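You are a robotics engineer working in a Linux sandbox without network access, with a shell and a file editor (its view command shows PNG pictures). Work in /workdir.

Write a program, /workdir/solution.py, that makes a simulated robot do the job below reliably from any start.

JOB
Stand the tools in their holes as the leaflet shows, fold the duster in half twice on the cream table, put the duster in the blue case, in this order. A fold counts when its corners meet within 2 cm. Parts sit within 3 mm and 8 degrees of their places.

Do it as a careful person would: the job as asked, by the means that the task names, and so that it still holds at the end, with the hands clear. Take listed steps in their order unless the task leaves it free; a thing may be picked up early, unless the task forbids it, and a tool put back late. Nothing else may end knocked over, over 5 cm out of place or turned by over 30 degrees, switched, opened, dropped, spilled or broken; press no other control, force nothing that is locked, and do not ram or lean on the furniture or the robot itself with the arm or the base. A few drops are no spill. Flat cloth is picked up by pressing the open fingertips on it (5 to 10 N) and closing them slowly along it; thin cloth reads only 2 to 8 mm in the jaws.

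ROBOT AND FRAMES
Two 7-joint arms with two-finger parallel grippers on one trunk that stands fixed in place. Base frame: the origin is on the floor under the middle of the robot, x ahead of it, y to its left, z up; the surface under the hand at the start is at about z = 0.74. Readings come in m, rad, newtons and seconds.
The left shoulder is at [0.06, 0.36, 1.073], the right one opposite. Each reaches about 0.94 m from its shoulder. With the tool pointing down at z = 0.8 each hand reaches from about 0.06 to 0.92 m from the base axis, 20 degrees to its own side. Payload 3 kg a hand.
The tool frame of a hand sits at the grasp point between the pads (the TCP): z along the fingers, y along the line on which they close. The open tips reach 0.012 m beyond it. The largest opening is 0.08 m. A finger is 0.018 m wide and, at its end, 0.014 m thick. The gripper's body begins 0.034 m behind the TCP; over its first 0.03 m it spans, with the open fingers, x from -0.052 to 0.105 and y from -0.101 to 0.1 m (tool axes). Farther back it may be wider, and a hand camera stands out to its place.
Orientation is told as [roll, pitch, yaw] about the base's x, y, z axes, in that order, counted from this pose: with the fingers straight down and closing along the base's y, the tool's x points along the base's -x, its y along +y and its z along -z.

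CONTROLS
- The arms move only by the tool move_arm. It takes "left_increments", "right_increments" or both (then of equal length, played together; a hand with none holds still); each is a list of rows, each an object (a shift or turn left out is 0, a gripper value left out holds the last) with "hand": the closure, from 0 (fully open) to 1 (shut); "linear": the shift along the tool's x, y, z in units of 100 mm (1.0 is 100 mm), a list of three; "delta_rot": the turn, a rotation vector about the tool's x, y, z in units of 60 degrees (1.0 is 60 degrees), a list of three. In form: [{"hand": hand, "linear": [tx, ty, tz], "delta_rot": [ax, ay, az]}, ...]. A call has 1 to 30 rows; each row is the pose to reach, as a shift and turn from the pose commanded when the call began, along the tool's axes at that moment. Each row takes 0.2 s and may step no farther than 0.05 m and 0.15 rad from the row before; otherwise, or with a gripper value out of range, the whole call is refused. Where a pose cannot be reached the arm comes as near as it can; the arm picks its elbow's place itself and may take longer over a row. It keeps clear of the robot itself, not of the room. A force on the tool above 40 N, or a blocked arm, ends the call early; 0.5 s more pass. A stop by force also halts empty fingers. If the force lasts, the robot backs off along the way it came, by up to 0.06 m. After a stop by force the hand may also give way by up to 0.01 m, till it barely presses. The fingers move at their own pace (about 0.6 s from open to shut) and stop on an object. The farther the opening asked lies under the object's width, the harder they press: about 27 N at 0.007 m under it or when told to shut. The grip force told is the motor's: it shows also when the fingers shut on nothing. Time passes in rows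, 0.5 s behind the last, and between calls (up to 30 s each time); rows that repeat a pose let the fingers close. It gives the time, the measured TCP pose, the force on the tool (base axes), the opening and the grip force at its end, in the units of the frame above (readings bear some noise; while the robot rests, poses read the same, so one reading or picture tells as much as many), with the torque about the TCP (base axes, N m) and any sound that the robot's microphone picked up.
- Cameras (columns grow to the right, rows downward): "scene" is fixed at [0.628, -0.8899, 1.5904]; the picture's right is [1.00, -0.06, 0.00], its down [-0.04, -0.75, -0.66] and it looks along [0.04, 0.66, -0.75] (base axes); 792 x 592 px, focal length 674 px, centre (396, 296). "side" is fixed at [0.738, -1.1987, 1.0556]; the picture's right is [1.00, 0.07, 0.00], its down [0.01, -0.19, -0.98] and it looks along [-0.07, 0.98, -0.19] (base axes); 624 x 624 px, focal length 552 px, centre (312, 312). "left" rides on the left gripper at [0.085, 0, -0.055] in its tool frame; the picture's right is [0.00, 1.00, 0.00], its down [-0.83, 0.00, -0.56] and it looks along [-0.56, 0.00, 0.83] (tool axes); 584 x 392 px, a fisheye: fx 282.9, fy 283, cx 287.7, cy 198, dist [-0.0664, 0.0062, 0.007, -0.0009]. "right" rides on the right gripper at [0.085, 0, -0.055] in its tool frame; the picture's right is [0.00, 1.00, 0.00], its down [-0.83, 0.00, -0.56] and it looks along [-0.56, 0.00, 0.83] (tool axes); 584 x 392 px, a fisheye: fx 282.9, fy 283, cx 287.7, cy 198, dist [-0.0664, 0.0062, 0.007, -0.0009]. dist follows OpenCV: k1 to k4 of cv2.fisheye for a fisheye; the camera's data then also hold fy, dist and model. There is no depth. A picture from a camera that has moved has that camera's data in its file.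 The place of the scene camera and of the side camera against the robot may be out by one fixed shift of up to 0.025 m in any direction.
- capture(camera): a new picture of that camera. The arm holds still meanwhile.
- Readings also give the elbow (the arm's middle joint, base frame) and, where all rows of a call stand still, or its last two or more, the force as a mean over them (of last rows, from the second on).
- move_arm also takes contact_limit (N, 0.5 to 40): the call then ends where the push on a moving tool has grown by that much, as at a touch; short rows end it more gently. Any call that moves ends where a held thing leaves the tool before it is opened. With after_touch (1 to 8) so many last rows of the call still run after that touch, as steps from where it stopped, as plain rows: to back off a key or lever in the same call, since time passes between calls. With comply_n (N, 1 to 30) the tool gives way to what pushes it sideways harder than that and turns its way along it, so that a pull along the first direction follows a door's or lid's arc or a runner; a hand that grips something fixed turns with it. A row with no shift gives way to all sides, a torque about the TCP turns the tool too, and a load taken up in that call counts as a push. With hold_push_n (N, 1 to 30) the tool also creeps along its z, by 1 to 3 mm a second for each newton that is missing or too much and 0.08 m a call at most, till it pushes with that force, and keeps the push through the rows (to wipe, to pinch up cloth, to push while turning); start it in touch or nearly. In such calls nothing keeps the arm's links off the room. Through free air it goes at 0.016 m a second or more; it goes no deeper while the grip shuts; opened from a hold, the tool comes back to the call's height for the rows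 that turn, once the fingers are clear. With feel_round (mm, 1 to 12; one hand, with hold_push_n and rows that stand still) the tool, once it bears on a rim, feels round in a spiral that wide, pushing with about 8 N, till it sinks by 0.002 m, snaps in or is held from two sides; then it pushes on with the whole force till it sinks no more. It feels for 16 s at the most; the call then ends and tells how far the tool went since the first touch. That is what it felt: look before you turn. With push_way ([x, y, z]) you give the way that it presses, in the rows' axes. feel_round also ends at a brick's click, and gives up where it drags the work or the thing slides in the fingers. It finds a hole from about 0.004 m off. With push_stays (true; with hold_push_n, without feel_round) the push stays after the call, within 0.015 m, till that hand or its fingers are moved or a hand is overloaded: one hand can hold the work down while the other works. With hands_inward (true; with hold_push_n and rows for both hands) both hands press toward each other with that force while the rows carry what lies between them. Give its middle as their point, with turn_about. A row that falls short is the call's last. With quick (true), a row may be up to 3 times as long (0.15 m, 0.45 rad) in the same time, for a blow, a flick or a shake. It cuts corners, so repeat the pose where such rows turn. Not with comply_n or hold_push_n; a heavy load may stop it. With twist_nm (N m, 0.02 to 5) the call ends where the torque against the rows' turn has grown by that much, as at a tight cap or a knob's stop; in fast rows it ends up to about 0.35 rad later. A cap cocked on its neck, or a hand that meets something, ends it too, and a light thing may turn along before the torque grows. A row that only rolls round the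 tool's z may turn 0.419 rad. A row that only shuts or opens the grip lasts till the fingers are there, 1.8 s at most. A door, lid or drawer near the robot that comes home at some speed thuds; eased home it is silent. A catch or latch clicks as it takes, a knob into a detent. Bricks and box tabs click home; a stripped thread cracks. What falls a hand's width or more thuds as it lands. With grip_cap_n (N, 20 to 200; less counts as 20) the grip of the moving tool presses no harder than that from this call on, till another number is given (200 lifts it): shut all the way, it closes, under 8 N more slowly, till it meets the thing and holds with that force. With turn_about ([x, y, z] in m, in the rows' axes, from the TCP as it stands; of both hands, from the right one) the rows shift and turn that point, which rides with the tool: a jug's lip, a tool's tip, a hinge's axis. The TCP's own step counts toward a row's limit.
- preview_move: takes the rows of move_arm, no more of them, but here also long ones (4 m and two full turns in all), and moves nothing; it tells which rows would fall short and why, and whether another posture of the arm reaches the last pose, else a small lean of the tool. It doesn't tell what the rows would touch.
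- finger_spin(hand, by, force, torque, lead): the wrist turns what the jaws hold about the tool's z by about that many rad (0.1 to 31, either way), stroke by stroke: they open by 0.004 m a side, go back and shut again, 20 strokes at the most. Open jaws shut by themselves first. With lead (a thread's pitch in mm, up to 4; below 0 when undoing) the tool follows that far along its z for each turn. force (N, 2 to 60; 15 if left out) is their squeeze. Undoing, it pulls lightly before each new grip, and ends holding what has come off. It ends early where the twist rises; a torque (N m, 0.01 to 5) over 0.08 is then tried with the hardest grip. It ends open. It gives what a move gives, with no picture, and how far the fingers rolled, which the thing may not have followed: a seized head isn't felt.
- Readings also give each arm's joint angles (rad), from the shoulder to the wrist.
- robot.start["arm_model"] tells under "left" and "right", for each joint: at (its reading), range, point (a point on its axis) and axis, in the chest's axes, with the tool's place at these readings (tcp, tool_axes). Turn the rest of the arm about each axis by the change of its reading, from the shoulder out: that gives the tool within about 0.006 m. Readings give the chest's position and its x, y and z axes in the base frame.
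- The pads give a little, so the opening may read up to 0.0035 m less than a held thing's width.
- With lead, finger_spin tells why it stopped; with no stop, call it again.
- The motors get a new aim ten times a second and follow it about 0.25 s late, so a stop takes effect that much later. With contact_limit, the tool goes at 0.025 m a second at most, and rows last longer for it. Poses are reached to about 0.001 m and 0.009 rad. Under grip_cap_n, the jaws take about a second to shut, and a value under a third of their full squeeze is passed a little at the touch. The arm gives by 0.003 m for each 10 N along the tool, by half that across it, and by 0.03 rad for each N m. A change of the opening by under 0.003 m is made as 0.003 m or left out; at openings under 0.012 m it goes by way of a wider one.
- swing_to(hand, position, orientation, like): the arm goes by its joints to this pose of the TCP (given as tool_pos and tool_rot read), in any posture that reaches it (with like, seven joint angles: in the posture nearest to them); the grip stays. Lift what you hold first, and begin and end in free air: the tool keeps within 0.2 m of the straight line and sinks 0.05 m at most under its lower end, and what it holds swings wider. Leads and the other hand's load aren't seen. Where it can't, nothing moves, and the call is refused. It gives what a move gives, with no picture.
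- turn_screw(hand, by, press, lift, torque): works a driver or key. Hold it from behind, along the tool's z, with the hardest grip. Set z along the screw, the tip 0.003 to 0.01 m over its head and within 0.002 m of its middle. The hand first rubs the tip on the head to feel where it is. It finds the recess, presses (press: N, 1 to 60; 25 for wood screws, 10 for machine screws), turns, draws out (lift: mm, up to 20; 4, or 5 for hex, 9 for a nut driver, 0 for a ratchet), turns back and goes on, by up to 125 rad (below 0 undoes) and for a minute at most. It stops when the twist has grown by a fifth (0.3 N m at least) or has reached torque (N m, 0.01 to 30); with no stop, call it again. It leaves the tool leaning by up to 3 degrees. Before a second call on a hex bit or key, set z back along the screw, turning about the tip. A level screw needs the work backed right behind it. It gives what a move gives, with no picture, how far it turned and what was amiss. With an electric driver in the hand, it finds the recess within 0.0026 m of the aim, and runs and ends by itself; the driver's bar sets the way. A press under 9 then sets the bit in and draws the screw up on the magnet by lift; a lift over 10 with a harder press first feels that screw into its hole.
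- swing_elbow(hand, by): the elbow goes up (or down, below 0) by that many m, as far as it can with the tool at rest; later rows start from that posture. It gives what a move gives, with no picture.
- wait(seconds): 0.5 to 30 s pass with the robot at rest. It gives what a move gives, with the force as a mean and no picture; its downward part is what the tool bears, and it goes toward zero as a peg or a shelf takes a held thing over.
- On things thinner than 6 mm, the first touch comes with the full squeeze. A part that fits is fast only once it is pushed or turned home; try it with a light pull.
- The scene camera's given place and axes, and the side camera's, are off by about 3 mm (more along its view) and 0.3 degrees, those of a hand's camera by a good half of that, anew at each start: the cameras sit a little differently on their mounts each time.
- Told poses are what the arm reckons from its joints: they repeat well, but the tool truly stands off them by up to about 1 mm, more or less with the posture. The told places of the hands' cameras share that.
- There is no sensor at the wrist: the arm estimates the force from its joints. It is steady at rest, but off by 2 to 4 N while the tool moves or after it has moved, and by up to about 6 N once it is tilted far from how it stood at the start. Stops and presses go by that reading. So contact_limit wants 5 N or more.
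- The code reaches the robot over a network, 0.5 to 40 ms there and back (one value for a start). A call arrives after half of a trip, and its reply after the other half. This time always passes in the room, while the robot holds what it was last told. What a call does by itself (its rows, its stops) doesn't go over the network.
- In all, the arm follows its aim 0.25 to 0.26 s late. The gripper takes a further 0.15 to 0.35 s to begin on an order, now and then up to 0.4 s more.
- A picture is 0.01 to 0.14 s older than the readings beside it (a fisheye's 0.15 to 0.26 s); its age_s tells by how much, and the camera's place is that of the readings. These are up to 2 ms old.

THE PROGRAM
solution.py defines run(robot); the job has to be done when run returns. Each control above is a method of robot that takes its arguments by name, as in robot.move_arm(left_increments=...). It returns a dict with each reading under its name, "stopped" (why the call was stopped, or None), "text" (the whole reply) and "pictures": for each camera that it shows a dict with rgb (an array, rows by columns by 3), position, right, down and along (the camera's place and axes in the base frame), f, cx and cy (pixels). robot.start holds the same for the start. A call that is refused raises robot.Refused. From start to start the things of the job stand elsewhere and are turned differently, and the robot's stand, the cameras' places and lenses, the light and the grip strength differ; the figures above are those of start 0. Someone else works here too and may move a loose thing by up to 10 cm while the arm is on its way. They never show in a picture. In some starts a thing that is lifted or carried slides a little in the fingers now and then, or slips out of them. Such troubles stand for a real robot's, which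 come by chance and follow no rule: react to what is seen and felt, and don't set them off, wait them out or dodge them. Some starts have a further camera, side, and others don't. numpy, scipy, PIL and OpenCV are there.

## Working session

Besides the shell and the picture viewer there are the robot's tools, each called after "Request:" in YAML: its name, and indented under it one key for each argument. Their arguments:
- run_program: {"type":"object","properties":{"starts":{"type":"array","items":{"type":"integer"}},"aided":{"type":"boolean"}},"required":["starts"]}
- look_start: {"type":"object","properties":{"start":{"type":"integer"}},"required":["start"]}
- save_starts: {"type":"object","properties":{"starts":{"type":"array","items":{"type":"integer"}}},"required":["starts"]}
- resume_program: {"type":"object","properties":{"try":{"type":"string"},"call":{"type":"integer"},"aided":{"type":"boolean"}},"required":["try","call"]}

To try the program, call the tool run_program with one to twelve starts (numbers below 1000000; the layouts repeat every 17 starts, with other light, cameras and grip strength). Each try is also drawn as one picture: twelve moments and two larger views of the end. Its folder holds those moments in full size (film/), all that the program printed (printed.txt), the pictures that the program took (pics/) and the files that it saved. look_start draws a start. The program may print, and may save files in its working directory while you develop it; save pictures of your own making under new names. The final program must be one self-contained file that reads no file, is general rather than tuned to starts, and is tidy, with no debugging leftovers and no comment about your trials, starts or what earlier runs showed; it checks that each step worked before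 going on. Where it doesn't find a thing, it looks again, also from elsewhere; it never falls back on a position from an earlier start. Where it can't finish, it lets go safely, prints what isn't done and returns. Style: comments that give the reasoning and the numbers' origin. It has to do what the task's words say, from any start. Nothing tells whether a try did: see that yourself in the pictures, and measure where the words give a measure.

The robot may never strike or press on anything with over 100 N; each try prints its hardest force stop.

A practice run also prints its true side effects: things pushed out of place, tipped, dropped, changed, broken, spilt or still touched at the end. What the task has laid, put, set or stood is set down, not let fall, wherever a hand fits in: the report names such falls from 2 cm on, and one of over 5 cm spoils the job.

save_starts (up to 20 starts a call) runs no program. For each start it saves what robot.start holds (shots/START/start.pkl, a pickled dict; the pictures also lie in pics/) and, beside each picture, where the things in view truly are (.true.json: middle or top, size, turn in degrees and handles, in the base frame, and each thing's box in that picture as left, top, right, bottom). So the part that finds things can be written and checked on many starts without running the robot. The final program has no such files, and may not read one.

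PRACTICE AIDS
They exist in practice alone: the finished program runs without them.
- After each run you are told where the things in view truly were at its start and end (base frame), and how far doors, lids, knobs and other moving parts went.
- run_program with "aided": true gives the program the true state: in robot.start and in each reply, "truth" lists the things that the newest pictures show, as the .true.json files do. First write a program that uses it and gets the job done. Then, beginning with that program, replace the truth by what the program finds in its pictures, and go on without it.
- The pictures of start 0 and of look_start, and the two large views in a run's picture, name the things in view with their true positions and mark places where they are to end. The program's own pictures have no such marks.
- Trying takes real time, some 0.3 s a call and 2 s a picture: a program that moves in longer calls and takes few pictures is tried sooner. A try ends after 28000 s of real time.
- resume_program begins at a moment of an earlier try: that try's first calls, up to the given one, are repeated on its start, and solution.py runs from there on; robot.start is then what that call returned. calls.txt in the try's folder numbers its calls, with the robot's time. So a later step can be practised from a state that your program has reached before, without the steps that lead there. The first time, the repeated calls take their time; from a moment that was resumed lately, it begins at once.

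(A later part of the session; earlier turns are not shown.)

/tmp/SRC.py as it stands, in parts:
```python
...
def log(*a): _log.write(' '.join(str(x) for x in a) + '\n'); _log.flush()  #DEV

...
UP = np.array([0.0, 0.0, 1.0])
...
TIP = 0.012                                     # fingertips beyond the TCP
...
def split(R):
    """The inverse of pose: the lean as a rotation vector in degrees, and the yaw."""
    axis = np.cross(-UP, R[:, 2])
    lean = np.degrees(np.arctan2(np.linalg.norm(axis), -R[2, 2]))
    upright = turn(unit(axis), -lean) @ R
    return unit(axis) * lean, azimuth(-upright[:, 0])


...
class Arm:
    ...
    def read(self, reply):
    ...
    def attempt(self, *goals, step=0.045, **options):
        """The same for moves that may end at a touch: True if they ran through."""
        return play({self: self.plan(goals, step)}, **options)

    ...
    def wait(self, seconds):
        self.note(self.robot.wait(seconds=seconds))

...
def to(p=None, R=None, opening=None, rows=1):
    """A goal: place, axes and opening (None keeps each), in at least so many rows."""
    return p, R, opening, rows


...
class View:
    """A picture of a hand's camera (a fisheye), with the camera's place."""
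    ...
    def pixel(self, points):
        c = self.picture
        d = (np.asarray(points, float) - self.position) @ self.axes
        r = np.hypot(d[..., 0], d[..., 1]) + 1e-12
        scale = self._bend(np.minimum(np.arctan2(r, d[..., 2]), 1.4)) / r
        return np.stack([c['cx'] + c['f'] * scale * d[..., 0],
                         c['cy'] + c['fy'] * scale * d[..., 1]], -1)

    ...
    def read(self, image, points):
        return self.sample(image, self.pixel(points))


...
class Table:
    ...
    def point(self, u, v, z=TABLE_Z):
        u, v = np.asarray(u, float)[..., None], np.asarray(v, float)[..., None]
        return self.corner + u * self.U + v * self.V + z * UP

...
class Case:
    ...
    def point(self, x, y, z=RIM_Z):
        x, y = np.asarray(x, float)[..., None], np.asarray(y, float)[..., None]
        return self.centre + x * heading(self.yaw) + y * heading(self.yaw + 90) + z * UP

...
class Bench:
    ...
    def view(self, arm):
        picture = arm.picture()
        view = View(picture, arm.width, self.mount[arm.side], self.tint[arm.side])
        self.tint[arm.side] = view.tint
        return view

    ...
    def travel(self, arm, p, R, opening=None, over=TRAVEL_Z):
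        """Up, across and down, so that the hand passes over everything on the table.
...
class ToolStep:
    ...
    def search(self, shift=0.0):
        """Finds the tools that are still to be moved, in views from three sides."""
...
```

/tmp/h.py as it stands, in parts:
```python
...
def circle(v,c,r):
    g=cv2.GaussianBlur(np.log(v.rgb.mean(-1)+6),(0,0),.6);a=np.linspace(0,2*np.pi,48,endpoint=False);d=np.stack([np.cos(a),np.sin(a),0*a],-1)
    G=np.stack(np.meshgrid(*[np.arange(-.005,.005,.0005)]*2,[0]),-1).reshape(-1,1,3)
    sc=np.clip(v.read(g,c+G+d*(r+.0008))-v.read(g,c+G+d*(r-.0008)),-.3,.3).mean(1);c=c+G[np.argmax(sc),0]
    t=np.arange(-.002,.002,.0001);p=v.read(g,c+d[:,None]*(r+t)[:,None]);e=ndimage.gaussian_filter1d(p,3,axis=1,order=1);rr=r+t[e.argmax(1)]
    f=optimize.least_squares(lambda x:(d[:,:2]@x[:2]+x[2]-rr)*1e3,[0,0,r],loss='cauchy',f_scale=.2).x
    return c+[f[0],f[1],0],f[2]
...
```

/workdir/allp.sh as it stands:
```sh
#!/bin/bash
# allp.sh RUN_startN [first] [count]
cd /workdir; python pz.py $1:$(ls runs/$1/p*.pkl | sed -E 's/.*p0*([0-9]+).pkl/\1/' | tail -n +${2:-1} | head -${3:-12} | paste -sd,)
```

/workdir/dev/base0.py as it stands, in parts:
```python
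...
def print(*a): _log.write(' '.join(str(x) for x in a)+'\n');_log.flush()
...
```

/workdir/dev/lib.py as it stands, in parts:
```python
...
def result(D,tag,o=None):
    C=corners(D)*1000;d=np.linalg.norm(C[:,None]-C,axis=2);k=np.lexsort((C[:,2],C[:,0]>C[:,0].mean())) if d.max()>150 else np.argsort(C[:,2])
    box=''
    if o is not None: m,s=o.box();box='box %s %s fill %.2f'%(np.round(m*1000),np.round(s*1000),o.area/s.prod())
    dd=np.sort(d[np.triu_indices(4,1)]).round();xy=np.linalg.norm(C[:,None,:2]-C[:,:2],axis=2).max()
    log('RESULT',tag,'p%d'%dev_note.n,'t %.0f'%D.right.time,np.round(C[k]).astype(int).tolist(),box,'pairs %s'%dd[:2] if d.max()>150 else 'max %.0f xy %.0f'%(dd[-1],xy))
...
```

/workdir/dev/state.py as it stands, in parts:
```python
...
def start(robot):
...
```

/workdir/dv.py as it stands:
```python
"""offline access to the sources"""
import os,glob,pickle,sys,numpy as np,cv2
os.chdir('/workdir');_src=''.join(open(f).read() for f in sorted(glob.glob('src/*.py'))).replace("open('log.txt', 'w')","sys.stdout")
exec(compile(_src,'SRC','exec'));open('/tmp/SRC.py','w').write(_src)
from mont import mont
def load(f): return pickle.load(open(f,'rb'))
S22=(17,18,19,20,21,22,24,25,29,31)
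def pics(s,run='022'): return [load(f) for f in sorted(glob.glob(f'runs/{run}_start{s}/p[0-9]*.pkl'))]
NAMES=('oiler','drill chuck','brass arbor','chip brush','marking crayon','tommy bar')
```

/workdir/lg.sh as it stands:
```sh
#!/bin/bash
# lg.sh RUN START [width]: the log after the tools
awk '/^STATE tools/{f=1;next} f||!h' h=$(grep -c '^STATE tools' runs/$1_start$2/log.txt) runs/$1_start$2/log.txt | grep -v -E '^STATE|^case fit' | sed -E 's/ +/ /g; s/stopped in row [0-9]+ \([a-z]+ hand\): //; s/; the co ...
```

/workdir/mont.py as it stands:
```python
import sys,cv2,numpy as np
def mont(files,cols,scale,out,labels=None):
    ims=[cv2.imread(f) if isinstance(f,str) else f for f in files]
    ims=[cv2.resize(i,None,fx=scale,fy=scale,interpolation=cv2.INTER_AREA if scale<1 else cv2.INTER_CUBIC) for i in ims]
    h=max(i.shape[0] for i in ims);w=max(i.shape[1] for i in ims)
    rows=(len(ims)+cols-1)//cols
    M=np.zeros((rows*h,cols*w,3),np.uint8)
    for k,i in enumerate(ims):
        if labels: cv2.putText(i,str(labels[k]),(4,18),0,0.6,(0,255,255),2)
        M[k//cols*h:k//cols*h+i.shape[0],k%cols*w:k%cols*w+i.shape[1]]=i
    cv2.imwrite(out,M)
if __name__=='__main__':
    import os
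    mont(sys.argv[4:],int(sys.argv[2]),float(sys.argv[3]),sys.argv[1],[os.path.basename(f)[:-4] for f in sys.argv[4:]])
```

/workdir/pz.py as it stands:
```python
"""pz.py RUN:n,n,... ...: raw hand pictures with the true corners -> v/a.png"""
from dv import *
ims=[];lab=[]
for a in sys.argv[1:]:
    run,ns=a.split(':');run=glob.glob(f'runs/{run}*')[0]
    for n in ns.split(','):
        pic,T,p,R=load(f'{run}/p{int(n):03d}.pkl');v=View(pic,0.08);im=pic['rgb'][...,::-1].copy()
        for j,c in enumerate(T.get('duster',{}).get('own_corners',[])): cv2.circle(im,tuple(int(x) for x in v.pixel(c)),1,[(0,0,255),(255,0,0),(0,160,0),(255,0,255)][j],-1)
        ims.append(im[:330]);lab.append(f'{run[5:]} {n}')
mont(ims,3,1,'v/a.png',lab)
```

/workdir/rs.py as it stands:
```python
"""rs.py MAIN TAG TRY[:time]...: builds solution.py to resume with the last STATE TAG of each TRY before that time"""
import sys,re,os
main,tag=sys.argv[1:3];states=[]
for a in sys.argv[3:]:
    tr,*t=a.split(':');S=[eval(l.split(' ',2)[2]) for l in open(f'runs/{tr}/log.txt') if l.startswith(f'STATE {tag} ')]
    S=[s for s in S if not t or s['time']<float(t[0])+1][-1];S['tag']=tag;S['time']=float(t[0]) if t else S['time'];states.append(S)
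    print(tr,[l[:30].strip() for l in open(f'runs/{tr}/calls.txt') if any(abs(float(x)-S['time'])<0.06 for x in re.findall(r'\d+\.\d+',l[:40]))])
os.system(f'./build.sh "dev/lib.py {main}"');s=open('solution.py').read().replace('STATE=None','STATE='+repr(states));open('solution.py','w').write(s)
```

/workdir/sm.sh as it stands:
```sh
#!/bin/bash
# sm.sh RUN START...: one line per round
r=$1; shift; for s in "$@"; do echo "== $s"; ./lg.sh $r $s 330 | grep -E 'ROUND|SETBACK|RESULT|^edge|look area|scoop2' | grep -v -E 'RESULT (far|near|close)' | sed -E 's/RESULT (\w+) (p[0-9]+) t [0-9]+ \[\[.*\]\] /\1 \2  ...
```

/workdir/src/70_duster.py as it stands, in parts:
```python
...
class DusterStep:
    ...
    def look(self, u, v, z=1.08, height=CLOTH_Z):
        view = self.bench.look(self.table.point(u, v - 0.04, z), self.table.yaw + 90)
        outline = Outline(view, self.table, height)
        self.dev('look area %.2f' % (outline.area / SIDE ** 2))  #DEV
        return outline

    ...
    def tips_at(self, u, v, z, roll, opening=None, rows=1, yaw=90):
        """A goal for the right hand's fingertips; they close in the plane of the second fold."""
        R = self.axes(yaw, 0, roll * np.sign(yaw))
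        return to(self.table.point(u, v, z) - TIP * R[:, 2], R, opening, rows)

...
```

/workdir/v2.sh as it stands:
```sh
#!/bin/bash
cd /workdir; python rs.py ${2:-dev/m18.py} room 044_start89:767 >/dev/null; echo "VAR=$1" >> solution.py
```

```bash
cd /workdir; ./sm.sh 069 106 109 111 112 113 114 116 117 119 120 121 122 | sed -E 's/landed p[0-9]+/L/; s/ p[0-9]+ 0\.[0-9]+ (fold|case)/ \1/g; s/False/F/; s/True/T/; s/ fill / /g' | cut -c1-200
```

```text
== 106
p29 0.33 p31 0.21 p32 0.17 
 297 p34 0.05 p35 0.15 
 323 p36 0.21 p37 0.19 e F 0.198 
 382 p38 0.28 e F 0.186 
 438 p39 0.39 e F 0.200 
 497 p40 0.38 e F 0.226 
 549 p41 0.31 e F 0.263 
 608 p42 0.43 e F 0.273 
 665 p43 0.94 fold1 p45 [312 157] 0.85 pairs [11 18] 
 734 p46 0.48 e F 0.306 
 787 p47 0.99 fold1 p49 [307 157] 0.92 pairs [10 20] L max 43 xy 38 fold2 p52 [169 168] 0.72 max 54 xy 51 
 883 p53 0.24 e F 0.203 
 941 p54 0.36 e F 0.205 
 994 p55 0.58 e F 0.186 
 1048 p56 0.88 fold1 p58 [305 163] 0.87 pairs [18 21] 
 1112 p59 0.49 e T 0.303 
 1162 p60 0.56 e F 0.265 
 1214 p61 0.44 e T 0.294 

== 109
p46 0.19 p48 0.16 p49 0.13 
 399 p52 0.09 p53 0.13 
 433 p54 0.19 p55 0.17 
 465 p56 0.30 e F 0.192 
 515 p57 0.31 e F 0.189 
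 579 p58 0.44 e F 0.217 ! hands did not get where they should 
 626 p59 0.45 e F 0.213 
 684 p60 0.58 e F 0.201 
 746 p61 0.54 e F 0.289 
 803 p62 0.87 e F 0.257 
 855 p63 0.99 e F 0.299 
 915 p64 1.00 fold1 p66 [300 156] 0.93 pairs [ 5 15] 
 972 p67 0.50 e T 0.301 
 1024 p68 0.99 fold1 p70 [308 143] 0.89 pairs [4 5] L max 23 xy 22 fold2 p73 [148 146] 0.90 max 22 xy 22 roll -65 case p79 [153 137] 0.85 max 22 xy 19 

== 111
p29 0.19 p31 0.21 p32 0.22 
 320 p35 0.09 p36 0.22 
 348 p37 0.22 p38 0.21 
 382 p39 0.26 e F 0.189 
 432 p40 0.68 e F 0.189 
 491 p41 0.92 e T 0.295 
 569 p42 0.97 fold1 p44 [312 154] 0.90 pairs [ 4 27] 
 632 p45 0.50 e F 0.305 
 688 p46 1.00 e F 0.280 
 744 p47 0.98 fold1 p49 [309 157] 0.91 pairs [19 20] ! right lost 
 838 p52 0.50 e F 0.292 
 890 p53 0.57 e F 0.248 
 956 p54 0.95 e F 0.216 ! right arm did not get where it should 
 998 p55 0.96 e F 0.194 
 1053 p56 0.94 fold1 p58 [310 155] 0.91 pairs [21 24] L max 35 xy 27 fold2 p61 [150 152] 0.93 max 27 xy 23 roll -65 case p67 [154 156] 0.92 max 34 xy 28 

== 112
p29 0.19 p31 0.20 p32 0.17 
 345 p35 0.07 p36 0.17 
 369 p37 0.20 p38 0.18 
 397 p39 0.31 e F 0.204 
 461 p40 0.61 e T 0.290 ! hands did not get where they should 
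 526 p41 0.36 e F 0.222 
 581 p42 0.83 e F 0.275 
 636 p43 0.97 fold1 p45 [304 156] 0.93 pairs [3 4] 
 701 p46 0.51 e T 0.299 
 753 p47 1.02 fold1 p49 [304 141] 0.93 pairs [ 9 12] L max 33 xy 33 fold2 p53 [160 146] 0.90 max 34 xy 34 roll -65 case p59 [161 137] 0.91 max 28 xy 28 

== 113
p29 0.20 p31 0.20 p32 0.17 
 306 p34 0.09 p35 0.17 
 331 p36 0.14 p37 0.13 
 360 p38 0.33 e F 0.283 
 412 p39 0.73 e F 0.234 
 484 p40 0.99 fold1 p42 [306 153] 0.90 pairs [13 13] 
 545 p43 0.49 e F 0.305 
 600 p44 0.99 fold1 p46 [304 152] 0.92 pairs [ 5 22] L max 22 xy 11 fold2 p50 [142 150] 0.95 max 17 xy 10 roll -65 case p56 [154 163] 0.87 max 30 xy 26 

== 114
p29 0.26 p31 0.18 p32 0.16 
 299 p34 0.07 p35 0.14 
 333 p36 0.23 p37 0.21 
 364 p38 0.29 e F 0.257 
 417 p39 0.56 e F 0.298 
 471 p40 0.92 fold1 p42 [316 142] 0.90 pairs [ 8 21] 
 540 p43 0.47 e F 0.298 
 598 p44 1.00 fold1 p46 [304 156] 0.92 pairs [4 7] L pairs [35 80] fold2 p51 [178 114] 0.67 pairs [40 81] 
 701 p52 0.16 p53 0.17 
 738 p54 0.30 e F 0.222 
 794 p55 0.77 e F 0.227 
 852 p56 0.79 e T 0.297 stuck 
 918 p57 0.99 fold1 p59 [316 142] 0.90 pairs [5 8] 
 987 p60 0.47 e F 0.300 
 1038 p61 1.01 fold1 p63 [308 156] 0.91 pairs [ 2 12] L max 26 xy 18 fold2 p66 [146 152] 0.97 max 22 xy 18 roll -65 case p72 [152 156] 0.92 max 21 xy 17 

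== 116
p34 0.24 p36 0.22 p37 0.14 
 321 p39 0.10 p40 0.13 
 347 p41 0.36 e F 0.249 
 404 p42 0.39 e F 0.248 
 476 p43 0.52 e F 0.293 
 529 p44 0.36 e F 0.189 
 582 p45 0.75 e F 0.222 
 644 p46 1.00 fold1 p48 [300 155] 0.93 pairs [2 4] 
 709 p49 0.50 e T 0.288 
 760 p50 0.98 fold1 p52 [305 170] 0.85 pairs [14 40] 
 828 p53 0.52 e T 0.306 
 881 p54 1.00 fold1 p56 [303 157] 0.93 pairs [4 6] L pairs [21 67] fold2 p60 [208 153] 0.61 pairs [21 67] 
 985 p61 0.22 p62 0.24 
 1018 p63 0.22 e F 0.187 
 1068 p64 0.22 e F 0.186 
 1129 p65 0.50 e T 0.292 
 1184 p66 0.95 fold1 p68 [307 154] 0.89 pairs [ 9 18] L pairs [ 4 96] fold2 p72 [120 151] 0.71 pairs [ 4 97] 
 1290 p73 0.15 p74 0.16 

== 117
p29 0.28 p31 0.16 p32 0.17 
 325 p34 0.08 p35 0.17 
 352 p36 0.14 p37 0.12 ! right lost 
 378 p38 0.14 p39 0.13 
 409 p40 0.25 e F 0.260 
 458 p41 0.52 e F 0.187 
 517 p42 0.72 e T 0.297 
 576 p43 0.99 fold1 p45 [301 156] 0.91 pairs [12 23] 
 638 p46 0.49 e T 0.301 
 694 p47 0.99 fold1 p49 [306 156] 0.93 pairs [ 5 11] L pairs [ 10 102] fold2 p53 [156 146] 0.67 pairs [ 9 102] 
 795 p54 0.18 p55 0.19 
 828 p56 0.21 e F 0.227 
 883 p57 0.27 e F 0.200 
 942 p58 0.48 e F 0.201 
 994 p59 0.71 e T 0.293 
 1062 p60 0.99 fold1 p62 [308 153] 0.92 pairs [13 28] ! right lost 
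 1154 p65 0.49 e T 0.305 
 1208 p66 1.01 fold1 p68 [306 154] 0.93 pairs [13 17] L pairs [ 20 102] fold2 p72 [161 139] 0.76 pairs [ 21 103] 

== 119
p29 0.19 p31 0.17 p32 0.17 
 354 p35 0.05 p36 0.17 
 380 p37 0.16 p38 0.17 
 416 p39 0.29 e F 0.199 
 471 p40 0.37 e F 0.200 
 534 p41 0.41 e F 0.190 
 595 p42 0.57 e F 0.306 
 660 p43 0.39 e F 0.193 ! right lost 
 718 p44 0.22 e F 0.233 
 776 p45 0.68 e F 0.208 
 832 p46 0.75 e T 0.300 
 887 p47 0.84 e T 0.302 
 944 p48 1.00 fold1 p50 [306 156] 0.93 pairs [ 7 11] 
 1001 p51 0.51 e T 0.300 
 1049 p52 0.91 fold1 p54 [303 144] 0.92 pairs [8 8] L max 38 xy 36 fold2 p57 [161 143] 0.91 max 39 xy 37 roll -65 case p63 [160 134] 0.85 max 33 xy 32 

== 120
p29 0.19 p31 0.16 p32 0.16 
 297 p34 0.09 p35 0.16 
 323 p36 0.16 p37 0.15 
 355 p38 0.31 e F 0.257 
 399 p39 0.61 e F 0.232 ! left lost SETBACK2 the left arm did not get where it should 
 448 p40 0.50 e F 0.248 ! right arm did not get where it should 
 478 p41 0.54 e F 0.271 
 531 p42 0.98 fold1 p44 [306 153] 0.91 pairs [ 9 30] 
 604 p45 0.49 e T 0.307 
 660 p46 0.61 e T 0.287 
 720 p47 0.98 fold1 p49 [306 158] 0.89 pairs [10 14] L max 27 xy 16 fold2 p52 [146 152] 0.91 max 16 xy 13 roll -65 case p58 [149 153] 0.94 max 15 xy 9 

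== 121
p29 0.20 p31 0.22 p32 0.20 
 310 p34 0.08 p35 0.20 
 336 p36 0.15 p37 0.15 
 365 p38 0.21 e F 0.248 
 417 p39 0.34 e F 0.205 
 477 p40 0.80 e F 0.264 ! right arm did not get where it should 
 510 p41 0.79 e F 0.313 stuck ! left lost 
 572 p42 0.29 e F 0.189 
 623 p43 0.37 e F 0.205 
 676 p44 0.89 e T 0.295 
 729 p45 1.00 fold1 p47 [304 154] 0.94 pairs [ 9 15] 
 790 p48 0.51 e T 0.299 
 842 p49 0.85 e F 0.300 
 898 p50 0.99 fold1 p52 [303 159] 0.91 pairs [ 7 14] L max 25 xy 23 fold2 p55 [144 152] 0.90 max 21 xy 21 roll -65 case p61 [151 148] 0.94 max 24 xy 21 

== 122
p29 0.29 p31 0.24 p32 0.21 
 300 p34 0.12 p35 0.21 
 333 p36 0.25 p37 0.20 e F 0.188 ! hands did not get where they should SETBACK2 the right arm did not get where it should 
 383 ! duster was not found 
```

```bash
cd /workdir; cat > mid.py <<'E'
import re,sys,numpy as np,glob
G=lambda l:np.array(eval(re.search(r'\[\[.*\]\]',l).group()),float)
for f in sorted(glob.glob(f'runs/{sys.argv[1]}_*/log.txt')):
    L=open(f).read().split('\n')
    for i,l in enumerate(L):
        if ' gripped ' not in l: continue
        j=max(k for k in range(i) if 'look area' in L[k]);C=G(L[j]);H=G(l);pin=[x for x in L[j:i] if ' pinch ' in x]
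        k=next((k for k in range(i,len(L)) if 'look area' in L[k]),None)
        if k is None: continue
        D=G(L[k]);o=np.argsort(C[:,1]);fr=sorted(o[:2],key=lambda i:C[i,0]);bk=sorted(o[2:],key=lambda i:C[i,0])
        tcp=[np.array([float(x) for x in m.split()])*1000 for m in re.findall(r'\[([-\d. ]+)\]',l.split('gripped')[1])[:2]];op=l.split('[[')[0].split()[-1]
        s=f[9:17].replace('start','')+' '+op
        for k,side in enumerate(('left','right')):
            P=[p for p in pin if side in p];w=[p.split(' w ')[1].split()[k][4:]+'/'+re.search(r'(True|False) (\d+)',p).group(2) for p in P]
            b=unitb=(C[bk[k],:2]-C[fr[k],:2]);b=b/np.linalg.norm(b)
            s+=' | in f%3d b%3d zf %2d zb %2d d %s %s'%((H[fr[k],:2]-C[fr[k],:2])@b,-(H[bk[k],:2]-C[bk[k],:2])@b,C[fr[k],2],C[bk[k],2],str((D[fr[k]]-D[bk[k]]).astype(int)).ljust(13),','.join(w).ljust(9))
        print(s)
E
python mid.py 069;  grep -h -E ' scoop ' runs/069_*/log.txt | sed -E 's/ elb.*//; s/([0-9]\.[0-9]{3})[0-9]+/\1/' | cut -c1-190
```

```text
106 0.068 | in f 20 b 22 zf 15 zb  1 d [8 1 8]       29/7      | in f 29 b 28 zf  1 zb  1 d [17 -8  2]    42/7     
106 0.05 | in f 16 b  8 zf  7 zb 23 d [-5  1  9]    29/7      | in f 15 b  2 zf 15 zb 15 d [-11  -2  17] 30/7     
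106 0.068 | in f 19 b  8 zf  4 zb  4 d [-12  12 -13] 95/7      | in f 17 b  1 zf  3 zb 16 d [-17  -6   4] 29/7     
109 0.05 | in f 16 b 18 zf  8 zb  1 d [10  0 11]    23/7      | in f 19 b 15 zf  4 zb  7 d [-1 -3  5]    24/7     
109 0.068 | in f 31 b 25 zf  1 zb 13 d [-4 -3  2]    39/7      | in f 31 b 25 zf  4 zb 14 d [-1 -3  3]    39/7     
111 0.068 | in f 16 b  9 zf  3 zb  1 d [-22 -15   6] 24/7      | in f 28 b 32 zf  2 zb  8 d [-1 -4  2]    38/7     
111 0.05 | in f 17 b 14 zf  1 zb  3 d [-14 -14   1] 38/7      | in f 39 b 10 zf 11 zb  4 d [ 3 18  3]    24/7     
111 0.068 | in f 30 b 19 zf  3 zb 21 d [-16  -6  12] 38/7      | in f 12 b 19 zf 14 zb  8 d [-19   1  15] 28/7     
112 0.05 | in f 15 b 16 zf  1 zb 12 d [1 1 3]       45/7      | in f 12 b 16 zf  1 zb 15 d [2 0 2]       48/7     
112 0.068 | in f 28 b 31 zf  2 zb  1 d [-5 -2  7]    41/7      | in f 30 b 25 zf  5 zb  7 d [-7 -3  9]    35/7     
113 0.068 | in f 17 b 17 zf  1 zb  3 d [-12  -4   5] 25/7      | in f 29 b 28 zf  9 zb  1 d [-8 -4  9]    39/7     
113 0.05 | in f 30 b 12 zf 12 zb 27 d [ 5  1 21]    00/7,39/7 | in f 14 b 16 zf  2 zb  1 d [ 2 -4  3]    25/7     
114 0.068 | in f 27 b 22 zf  2 zb 16 d [-16  -6  12] 41/7      | in f 27 b 25 zf  4 zb  1 d [-3  0  8]    43/7     
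114 0.05 | in f 15 b 16 zf  1 zb  1 d [5 1 5]       26/7      | in f 13 b 16 zf  1 zb 13 d [ 1 -4  1]    26/7     
114 0.068 | in f 29 b 29 zf  1 zb  1 d [-2 -1  5]    41/7      | in f 30 b 23 zf  5 zb 16 d [-6 -2  6]    43/7     
114 0.05 | in f 13 b  5 zf  3 zb 15 d [-1  0 12]    26/7      | in f 13 b 14 zf  1 zb  8 d [ 0 -1  2]    26/7     
116 0.05 | in f 14 b 18 zf  1 zb  7 d [-3 -1  1]    27/7      | in f 14 b 11 zf  1 zb 14 d [-1 -2  1]    30/2     
116 0.068 | in f 13 b 28 zf  1 zb 22 d [ 12 -36  11] 27/7      | in f 28 b 29 zf  1 zb 16 d [14  3  0]    38/2     
116 0.05 | in f 18 b 14 zf  1 zb 16 d [-2 -1  3]    30/7      | in f 18 b  9 zf  3 zb 15 d [-3 -4  3]    23/7     
116 0.068 | in f 34 b 34 zf  8 zb 10 d [-16  -3   8] 42/7      | in f 28 b 31 zf  1 zb  1 d [-8 -4  0]    30/7     
117 0.068 | in f 30 b 18 zf  6 zb 18 d [ 1  1 12]    47/7      | in f 24 b 28 zf  1 zb  1 d [ -9 -21  -4] 01/7     
117 0.05 | in f 16 b 13 zf  1 zb 15 d [-5 -1  1]    50/7      | in f 14 b  1 zf  6 zb 14 d [-5 -3  9]    25/7     
117 0.068 | in f 27 b 31 zf  9 zb 19 d [-5  2 12]    36/7      | in f 24 b 25 zf 15 zb  1 d [ -3 -26  10] 68/7     
117 0.05 | in f 35 b 18 zf  1 zb  4 d [ -6  10 -11] 58/7      | in f 16 b 13 zf  7 zb  1 d [-12  -3   5] 25/7     
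119 0.05 | in f 12 b 19 zf 10 zb  1 d [-1  3 10]    23/7      | in f 16 b 11 zf  4 zb 13 d [-4 -4  5]    23/7     
119 0.068 | in f 26 b 29 zf  6 zb 36 d [-5 -4  3]    40/7      | in f 27 b 30 zf  5 zb  5 d [-3 -5  5]    39/7     
120 0.068 | in f 25 b 47 zf  4 zb  2 d [-6 -6  3]    35/7      | in f 29 b 22 zf 29 zb 16 d [-11  10  26] 30/7     
120 0.05 | in f 15 b 19 zf 13 zb  6 d [ 3  1 14]    23/7      | in f 15 b 15 zf  5 zb  1 d [ 5 -4  7]    23/7     
121 0.05 | in f 15 b 19 zf  8 zb 20 d [-5  2 14]    45/7      | in f 17 b 12 zf  1 zb  1 d [-9 -3 -2]    24/7     
121 0.068 | in f 30 b 31 zf  6 zb 21 d [ -1 -10   9] 30/7      | in f 26 b 18 zf  1 zb  7 d [-5  5  1]    45/7     
[858 p49] scoop 0.145 [-0.0039  0.1453] 0.7557 [-0.3  0.   1.8] [[278, 95, 2], [-16, 90, -4], [-21, 91, 5], [267, 93, 19]] w 0.0796 0.0025
[1100 p70] scoop 0.167 [-0.0048  0.1673] 0.7572 [-0.7 -0.2  0.6] [[273, 106, 1], [272, 103, 4], [-25, 112, 2], [-21, 115, 0]] w 0.0798 0.0034
[820 p50] scoop 0.149 [-0.0031  0.1493] 0.7561 [2.8 0.4 2.2] [[279, 97, 9], [282, 115, 12], [-12, 95, 3], [3, 107, 9]] w 0.0801 0.0126
[827 p51] scoop 0.149 [-0.0047  0.1491] 0.7556 [1.2 2.3 2.2] [[279, 97, 9], [279, 114, 13], [-14, 95, 4], [0, 107, 11]] w 0.0801 0.0115
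[1129 p58] scoop 0.161 [-0.0025  0.1615] 0.7575 [3.4 0.5 4.9] [[280, 96, 1], [-7, 114, -5], [-23, 108, 7], [261, 97, 16]] w 0.0798 0.0032
[828 p50] scoop 0.165 [-0.0039  0.1652] 0.7554 [-0.5  2.5 -2.8] [[-24, 114, 14], [268, 103, 10], [275, 106, 1], [-19, 120, -3]] w 0.0799 0.0125
[835 p50] scoop 0.165 [-0.0038  0.1648] 0.7567 [-0.5  1.8  1.8] [[-24, 114, 14], [268, 103, 10], [275, 106, 1], [-19, 120, -3]] w 0.0799 0.0031
[681 p47] scoop 0.161 [-0.0039  0.1612] 0.7558 [-0.9  0.2  0. ] [[270, 91, 8], [274, 96, 4], [-16, 112, -12], [-19, 115, 11]] w 0.0798 0.0076
[688 p47] scoop 0.161 [-0.0043  0.1611] 0.757 [-1.7  0.4  1.8] [[270, 91, 8], [274, 96, 4], [-16, 112, -12], [-19, 115, 11]] w 0.0798 0.0034
[663 p47] scoop 0.149 [-0.0034  0.1492] 0.7559 [-0.8  1.1  1. ] [[279, 91, 2], [280, 96, 1], [-14, 90, -6], [-14, 95, 5]] w 0.0801 0.0100
[669 p47] scoop 0.149 [-0.0037  0.1491] 0.7558 [-0.5 -0.4  1.1] [[279, 91, 2], [280, 96, 1], [-14, 90, -6], [-14, 95, 5]] w 0.0801 0.0026
[1100 p63] scoop 0.147 [-0.003   0.1477] 0.7574 [-0.5 -1.3  4.5] [[279, 93, 5], [279, 94, 3], [-17, 90, -8], [-18, 90, 4]] w 0.0801 0.0036
[952 p56] scoop 0.147 [-0.0041  0.1468] 0.7561 [1.6 0.4 0.2] [[280, 96, 1], [-12, 91, -10], [-14, 90, -7], [277, 92, 4]] w 0.0798 0.0023
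[1257 p68] scoop 0.167 [-0.003   0.1672] 0.7569 [1.8 1.5 2.7] [[274, 107, 3], [266, 103, 3], [-26, 111, -7], [-10, 114, -15]] w 0.0798 0.0023
[762 p49] scoop 0.147 [-0.0039  0.1475] 0.7571 [ 1.9 -0.4  2.9] [[280, 93, 1], [-14, 91, -2], [-19, 90, -1], [275, 90, 10]] w 0.0799 0.0022
[1135 p63] scoop 0.161 [-0.0031  0.1622] 0.7567 [-0.6 -0.6 -0.9] [[274, 104, 13], [278, 131, 5], [-12, 107, 6], [-14, 108, 18]] w 0.0799 0.0101
[1143 p64] scoop 0.161 [-0.0044  0.1604] 0.7559 [ 1.2  1.6 -1.4] [[273, 103, 13], [278, 131, 5], [-11, 106, 6], [-15, 109, 19]] w 0.0799 0.0097
[1276 p68] scoop 0.151 [-0.0031  0.1522] 0.7569 [ 2.  -4.   3.3] [[278, 95, 4], [266, 92, 9], [-25, 107, -12], [-19, 97, -1]] w 0.0799 0.0025
[1126 p54] scoop 0.165 [-0.0028  0.1662] 0.7568 [ 0.6 -1.2  3.5] [[-21, 112, 1], [276, 105, 6], [279, 110, 1], [-16, 116, -2]] w 0.0799 0.0027
[783 p49] scoop 0.145 [-0.0068  0.1452] 0.7563 [-5.3  0.5 -1.3] [[277, 98, 17], [-15, 92, 10], [-18, 91, -4], [272, 102, 10]] w 0.0800 0.0044
[967 p52] scoop 0.165 [-0.0019  0.1651] 0.7577 [ 2.  -0.4  6.5] [[270, 101, 3], [265, 106, 4], [-22, 109, 7], [-21, 119, -2]] w 0.0801 0.0033
```

```bash
cd /workdir
cat > dev/m20.py <<'E'
def run(robot):
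    b,D,tag=start(robot);arm=D.right
    def see(tag):
        b.look(D.table.point(0.13,0.04,0.85),D.table.yaw+90,10);result(D,tag)
    S=lambda u,v,z,rows=1:D.tips_at(u,v,z,0,0.0,rows,90)
    see('start')
    for F,secs in ((8,5),(8,30),(25,30)):
        b.travel(arm,*S(0.10,0.124,0.79)[:3]);arm.attempt(S(0.10,0.124,0.753,6),S(0.127,0.122,0.752),step=0.008)
        arm.attempt(to(rows=12),hold_push_n=F,push_stays=True);log('z',arm.p[2]-TIP,arm.force);arm.wait(secs);b.view(arm);result(D,'pressed')
        arm.attempt(to(arm.p+0.03*UP,rows=4));see('after %d N %d s'%(F,secs))
    arm.wait(30);see('rest')
E
./v2.sh 'dict()' dev/m20.py
```

```text
(no output)
```

Request:
resume_program:
  try: "066_start89"
  call: 366
  aided: true

```text
start 89: the program ran to its end; ended at 945 s after 37 calls; force stops 1, the hardest at 48 N; side effects: none; picture: runs/070_start89/film.png
truly, at the start (base frame, m): blue case middle [0.447, -0.242, 0.753], turned -46.0 degrees; oiler middle [0.524, -0.049, 0.784], turned -44.0 degrees; drill chuck middle [0.635, -0.088, 0.766], turned 68.0 degrees; brass arbor middle [0.616, -0.138, 0.773], turned -44.0 degrees; chip brush middle [0.499, -0.025, 0.787], turned -44.0 degrees; marking crayon middle [0.595, -0.117, 0.781], turned -44.0 degrees; tommy bar middle [0.548, -0.073, 0.778], turned -44.0 degrees; duster middle [0.62, -0.355, 0.755], its own corners [[0.659, -0.246, 0.741], [0.687, -0.33, 0.741], [0.621, -0.457, 0.741], [0.51, -0.356, 0.741]], 33% lying open; cream table top [0.923, -0.47, 0.74], turned -45.0 degrees; blue case inside top [0.43, -0.258, 0.744], turned -46.0 degrees; tool block middle [0.558, -0.082, 0.749], turned -44.0 degrees
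truly, at the end (base frame, m): blue case middle [0.654, -0.451, 0.753], turned -44.0 degrees; oiler middle [0.665, -0.333, 0.784], turned -92.0 degrees; drill chuck middle [0.691, -0.357, 0.772], turned -18.0 degrees; brass arbor middle [0.715, -0.381, 0.773], turned -61.0 degrees; chip brush middle [0.736, -0.402, 0.787], turned -12.0 degrees; marking crayon middle [0.756, -0.42, 0.781], turned 10.0 degrees; tommy bar middle [0.775, -0.44, 0.778], turned 65.0 degrees; duster middle [0.401, -0.153, 0.744], its own corners [[0.403, -0.253, 0.752], [0.394, -0.244, 0.758], [0.404, -0.249, 0.741], [0.401, -0.249, 0.741]], 26% lying open; cream table top [0.923, -0.47, 0.74], turned -45.0 degrees; blue case inside top [0.638, -0.468, 0.744], turned -44.0 degrees; tool block middle [0.558, -0.082, 0.749], turned -44.0 degrees
```

```bash
cd /workdir; ./lg.sh 070 89 250; ./allp.sh 070_start89 1 9
```

```text
RESULT start p1 t 803 [[132, 116, 1], [130, 114, 2], [135, 114, 14], [121, 116, 21]] max 23 xy 14
z 0.7441 [-4.1 1.6 8.1]
RESULT pressed p2 t 818 [[132, 116, 0], [130, 114, 1], [135, 112, 2], [125, 110, 3]] max 10 xy 9
RESULT after 8 N 5 s p3 t 823 [[130, 114, 1], [132, 116, 1], [134, 113, 13], [123, 113, 18]] max 20 xy 11
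z 0.7443 [-2.9 0.8 8.5]
RESULT pressed p4 t 863 [[132, 116, 0], [130, 114, 1], [135, 112, 2], [125, 109, 3]] max 10 xy 10
RESULT after 8 N 30 s p5 t 868 [[130, 114, 1], [132, 116, 1], [134, 113, 13], [123, 113, 18]] max 20 xy 11
[874] ! right p [ 0.4043 -0.2397 0.7583] off [ 0.0005 0.0011 -0.0059] ang 0.7 q [-1.644 -0.6 2.267 2.635 1.414 0.464 -1.456] F [-2.7 2.4 1.2] the force on the tool passed its limit at 48 N (the readings are from after the stop)
z 0.7463 [-2.7 2.4 1.2]
RESULT pressed p6 t 906 [[132, 116, 0], [131, 113, 1], [135, 112, 2], [125, 110, 3]] max 10 xy 10
RESULT after 25 N 30 s p7 t 910 [[130, 114, 1], [132, 116, 1], [135, 112, 12], [122, 113, 18]] max 20 xy 13
RESULT rest p8 t 945 [[130, 114, 1], [132, 116, 1], [135, 112, 12], [122, 113, 18]] max 20 xy 13
```

View /workdir/v/a.png

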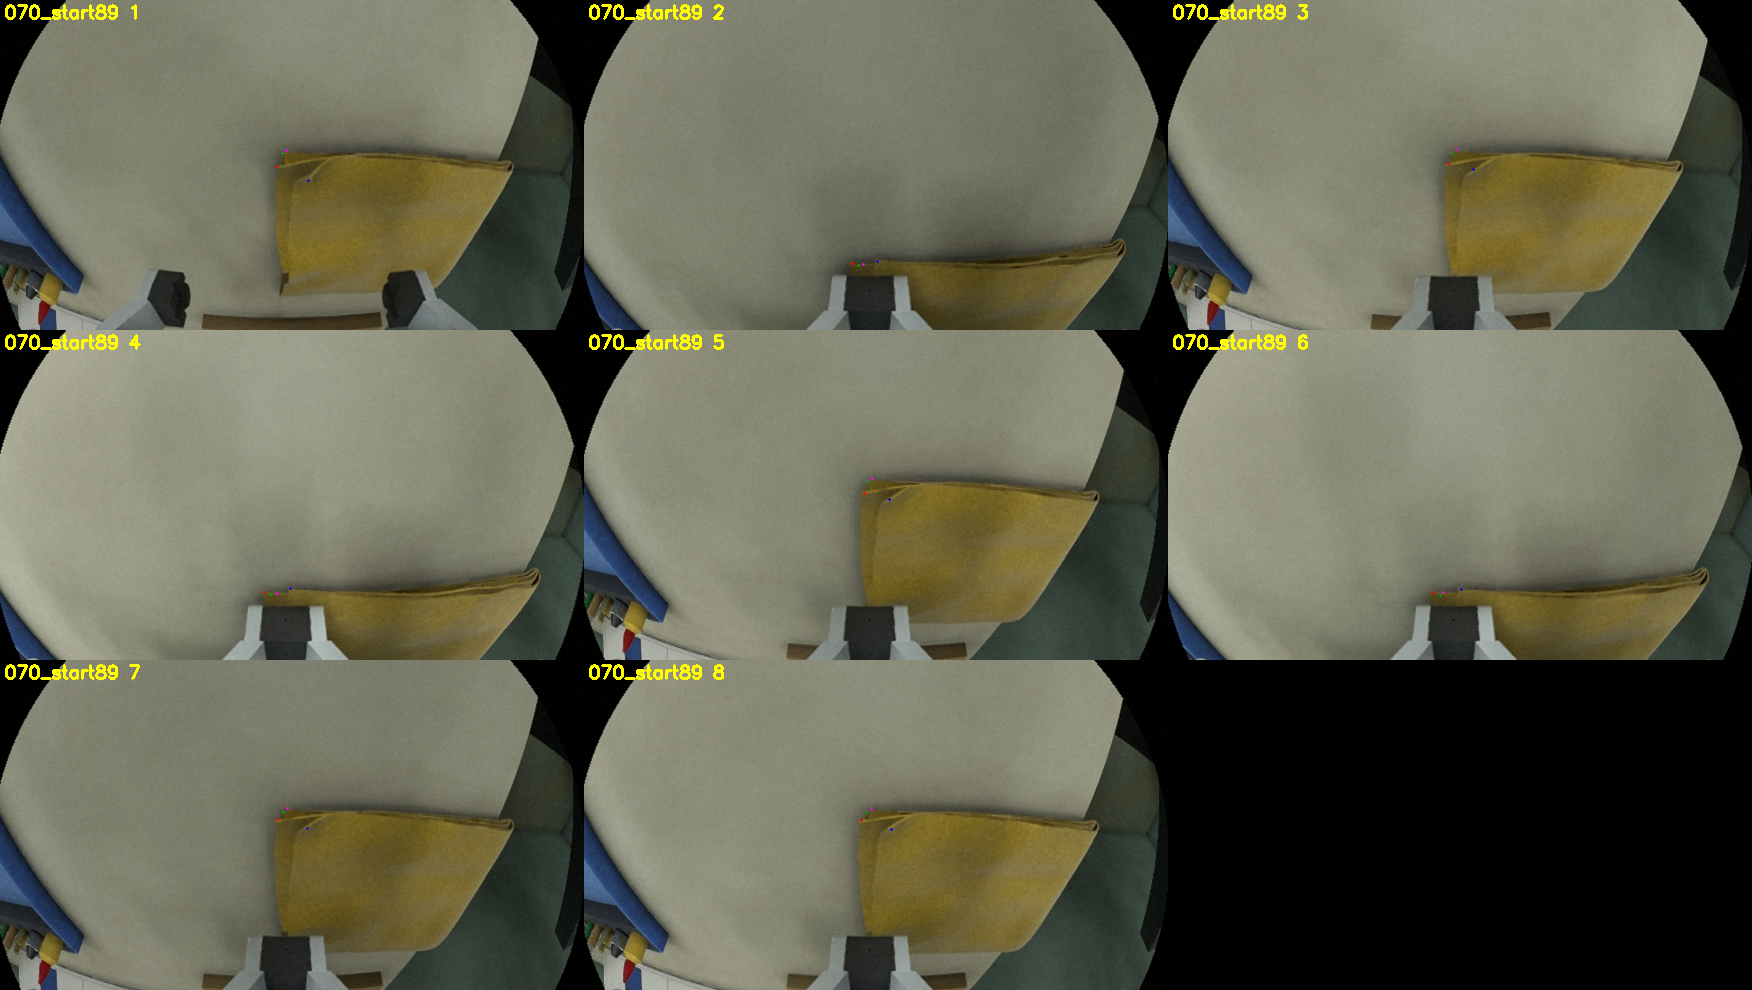

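```bash
cd /workdir; for s in 109 111 112 113 114 119 120 121; do echo == $s; ./lg.sh 069 $s 330 | grep -E 'RESULT (fold|landed|case)|far end|scoop2' | tail -6 | sed -E 's/RESULT //; s/ t [0-9]+//; s/ w 0.[0-9]+//; s/box.*//; s/([0-9]\.[0-9]{3})[0-9]+/\1/g; s/elb.*//' ; done; cat > cl.py <<'E'
"""cl.py RUN TAG: crops round the corners"""
from dv import *
import re
ims=[];lab=[]
for f in sorted(glob.glob(f'runs/{sys.argv[1]}*/log.txt')):
    for l in open(f):
        m=re.match(r'RESULT (%s) p(\d+)'%sys.argv[2],l)
        if not m: continue
        pic,T,p,R=load(f[:-7]+'p%03d.pkl'%int(m.group(2)));v=View(pic,0.08);C=np.array(T['duster']['own_corners']);c=v.pixel(C.mean(0));S=3;H=50
        im=cv2.warpAffine(pic['rgb'][...,::-1].copy(),np.array([[S,0,S*(H-c[0])],[0,S,S*(H-c[1])]]),(2*S*H,2*S*H),flags=cv2.INTER_CUBIC)
        im=cv2.convertScaleAbs(im,alpha=1.4)
        for j,q in enumerate(C[np.argsort(C[:,2])]): cv2.circle(im,tuple(int(x) for x in (v.pixel(q)-c+H)*S),2,[(0,0,255),(255,0,255),(0,160,0),(255,0,0)][j],-1)
        ims.append(im);lab.append(f[14:-8]+' '+m.group(1)[-2:]+' '+l.split()[-1])
mont(ims,6,1,'v/a.png',lab)
E
python cl.py 069 'close..'
```

```text
== 109
fold1 p70 [[-21, 115, 0], [-25, 112, 2], [273, 106, 1], [272, 103, 4]] 
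[1106 p71] far end 0.109 0.095 -0.141 -0.024 [[108, 100, 1], [94, 93, 4], [8, 117, 106], [10, 123, 102]] 0.003 
landed p72 [[107, 99, 1], [99, 92, 3], [121, 96, 8], [104, 101, 19]] max 23 xy 22
fold2 p73 [[107, 99, 1], [99, 91, 2], [121, 96, 5], [104, 98, 15]] 
[1149 p77] scoop2 0.172 -65 [[107, 99, 1], [99, 92, 2], [121, 96, 5], [102, 99, 15]] 0.011 
case p79 [[388, 198, 5], [397, 206, 7], [379, 203, 8], [397, 202, 20]] 
== 111
fold1 p58 [[-7, 114, -5], [-23, 108, 7], [280, 96, 1], [261, 97, 16]] 
[1136 p59] far end 0.123 0.085 -0.141 -0.026 [[121, 89, 1], [-2, 117, 83], [47, 116, 95], [96, 94, 16]] 0.002 
landed p60 [[121, 89, 1], [98, 93, 11], [118, 87, 18], [94, 95, 23]] max 35 xy 27
fold2 p61 [[121, 89, 1], [99, 92, 9], [119, 85, 10], [100, 88, 18]] 
[1180 p65] scoop2 0.158 -65 [[121, 89, 1], [97, 88, 18], [118, 85, 12], [97, 92, 9]] 0.003 
case p67 [[379, 199, 5], [385, 206, 13], [400, 198, 14], [406, 206, 25]] 
== 112
fold1 p49 [[-19, 112, -9], [-24, 110, -2], [275, 106, 1], [268, 103, 10]] 
[841 p51] far end 0.119 0.105 -0.141 -0.020 [[0, 119, 105], [105, 101, 8], [117, 107, 1], [-27, 131, 61]] 0.002 
landed p52 [[117, 107, 1], [107, 100, 8], [140, 107, 9], [117, 107, 20]] max 33 xy 33
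fold2 p53 [[117, 107, 1], [107, 100, 6], [140, 106, 7], [119, 107, 18]] 
[888 p57] scoop2 0.176 -65 [[136, 107, 11], [104, 102, 10], [117, 107, 1], [114, 109, 21]] 0.005 
case p59 [[380, 195, 5], [389, 203, 8], [363, 194, 13], [384, 199, 21]] 
== 113
fold1 p46 [[-19, 109, -9], [-14, 110, 12], [274, 96, 3], [276, 92, 6]] 
[694 p48] far end 0.113 0.089 -0.141 -0.022 [[108, 87, 9], [113, 91, 4], [-26, 133, 89], [-17, 131, 99]] 0.002 
landed p49 [[113, 91, 1], [120, 92, 3], [118, 91, 6], [110, 88, 22]] max 22 xy 11
fold2 p50 [[113, 91, 1], [120, 92, 3], [118, 91, 4], [112, 86, 17]] 
[743 p54] scoop2 0.158 -65 [[120, 92, 3], [113, 91, 1], [104, 83, 17], [118, 91, 4]] 0.005 
case p56 [[375, 200, 5], [374, 201, 8], [381, 202, 9], [398, 211, 22]] 
== 114
fold1 p63 [[-17, 90, -8], [-18, 90, 4], [279, 94, 3], [279, 93, 5]] 
[1107 p64] far end 0.115 0.081 -0.141 -0.020 [[110, 81, 6], [116, 81, 5], [-12, 99, 81], [51, 128, 91]] 0.002 
landed p65 [[116, 81, 1], [116, 81, 2], [133, 84, 2], [118, 78, 22]] max 26 xy 18
fold2 p66 [[116, 81, 1], [133, 83, 1], [116, 80, 2], [119, 77, 17]] 
[1152 p70] scoop2 0.150 -65 [[116, 80, 2], [116, 81, 1], [118, 77, 19], [132, 83, 1]] 0.013 
case p72 [[371, 193, 5], [372, 193, 7], [366, 191, 8], [381, 197, 21]] 
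== 119
fold1 p54 [[-16, 116, -2], [-21, 112, 1], [279, 110, 1], [276, 105, 6]] 
[1132 p55] far end 0.129 0.087 -0.141 -0.020 [[10, 113, 99], [107, 84, 5], [129, 96, 1], [24, 116, 87]] 0.002 
landed p56 [[107, 83, 2], [129, 96, 2], [116, 89, 9], [143, 90, 14]] max 38 xy 36
fold2 p57 [[107, 83, 2], [129, 96, 2], [116, 89, 8], [144, 90, 11]] 
[1176 p61] scoop2 0.158 -65 [[139, 90, 11], [107, 83, 3], [129, 96, 2], [109, 89, 8]] 0.003 
case p63 [[395, 200, 5], [373, 186, 5], [395, 204, 6], [364, 195, 14]] 
== 120
fold1 p49 [[-18, 91, -4], [-15, 92, 10], [272, 102, 10], [277, 98, 17]] 
[789 p50] far end 0.115 0.087 -0.141 -0.020 [[112, 88, 16], [21, 104, 105], [-13, 113, 84], [110, 94, 10]] 0.003 
landed p51 [[124, 95, 2], [113, 84, 6], [115, 89, 6], [117, 96, 28]] max 27 xy 16
fold2 p52 [[125, 91, 2], [115, 89, 5], [114, 84, 6], [122, 91, 17]] 
[835 p56] scoop2 0.152 -65 [[113, 85, 6], [124, 91, 3], [121, 91, 17], [115, 89, 5]] 0.012 
case p58 [[386, 201, 11], [384, 196, 11], [381, 197, 12], [390, 200, 24]] 
== 121
fold1 p52 [[-21, 119, -2], [-22, 109, 7], [270, 101, 3], [265, 106, 4]] 
[974 p53] far end 0.117 0.100 -0.141 -0.024 [[111, 100, 9], [101, 102, 4], [52, 127, 100], [2, 129, 99]] 0.003 
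landed p54 [[114, 99, 1], [106, 99, 2], [128, 101, 10], [108, 112, 21]] max 25 xy 23
fold2 p55 [[114, 99, 1], [107, 99, 2], [128, 101, 6], [116, 107, 17]] 
[1016 p59] scoop2 0.170 -65 [[114, 99, 1], [107, 99, 2], [127, 100, 6], [114, 107, 17]] 0.013 
case p61 [[386, 206, 7], [375, 205, 9], [370, 204, 13], [390, 197, 24]] 
```

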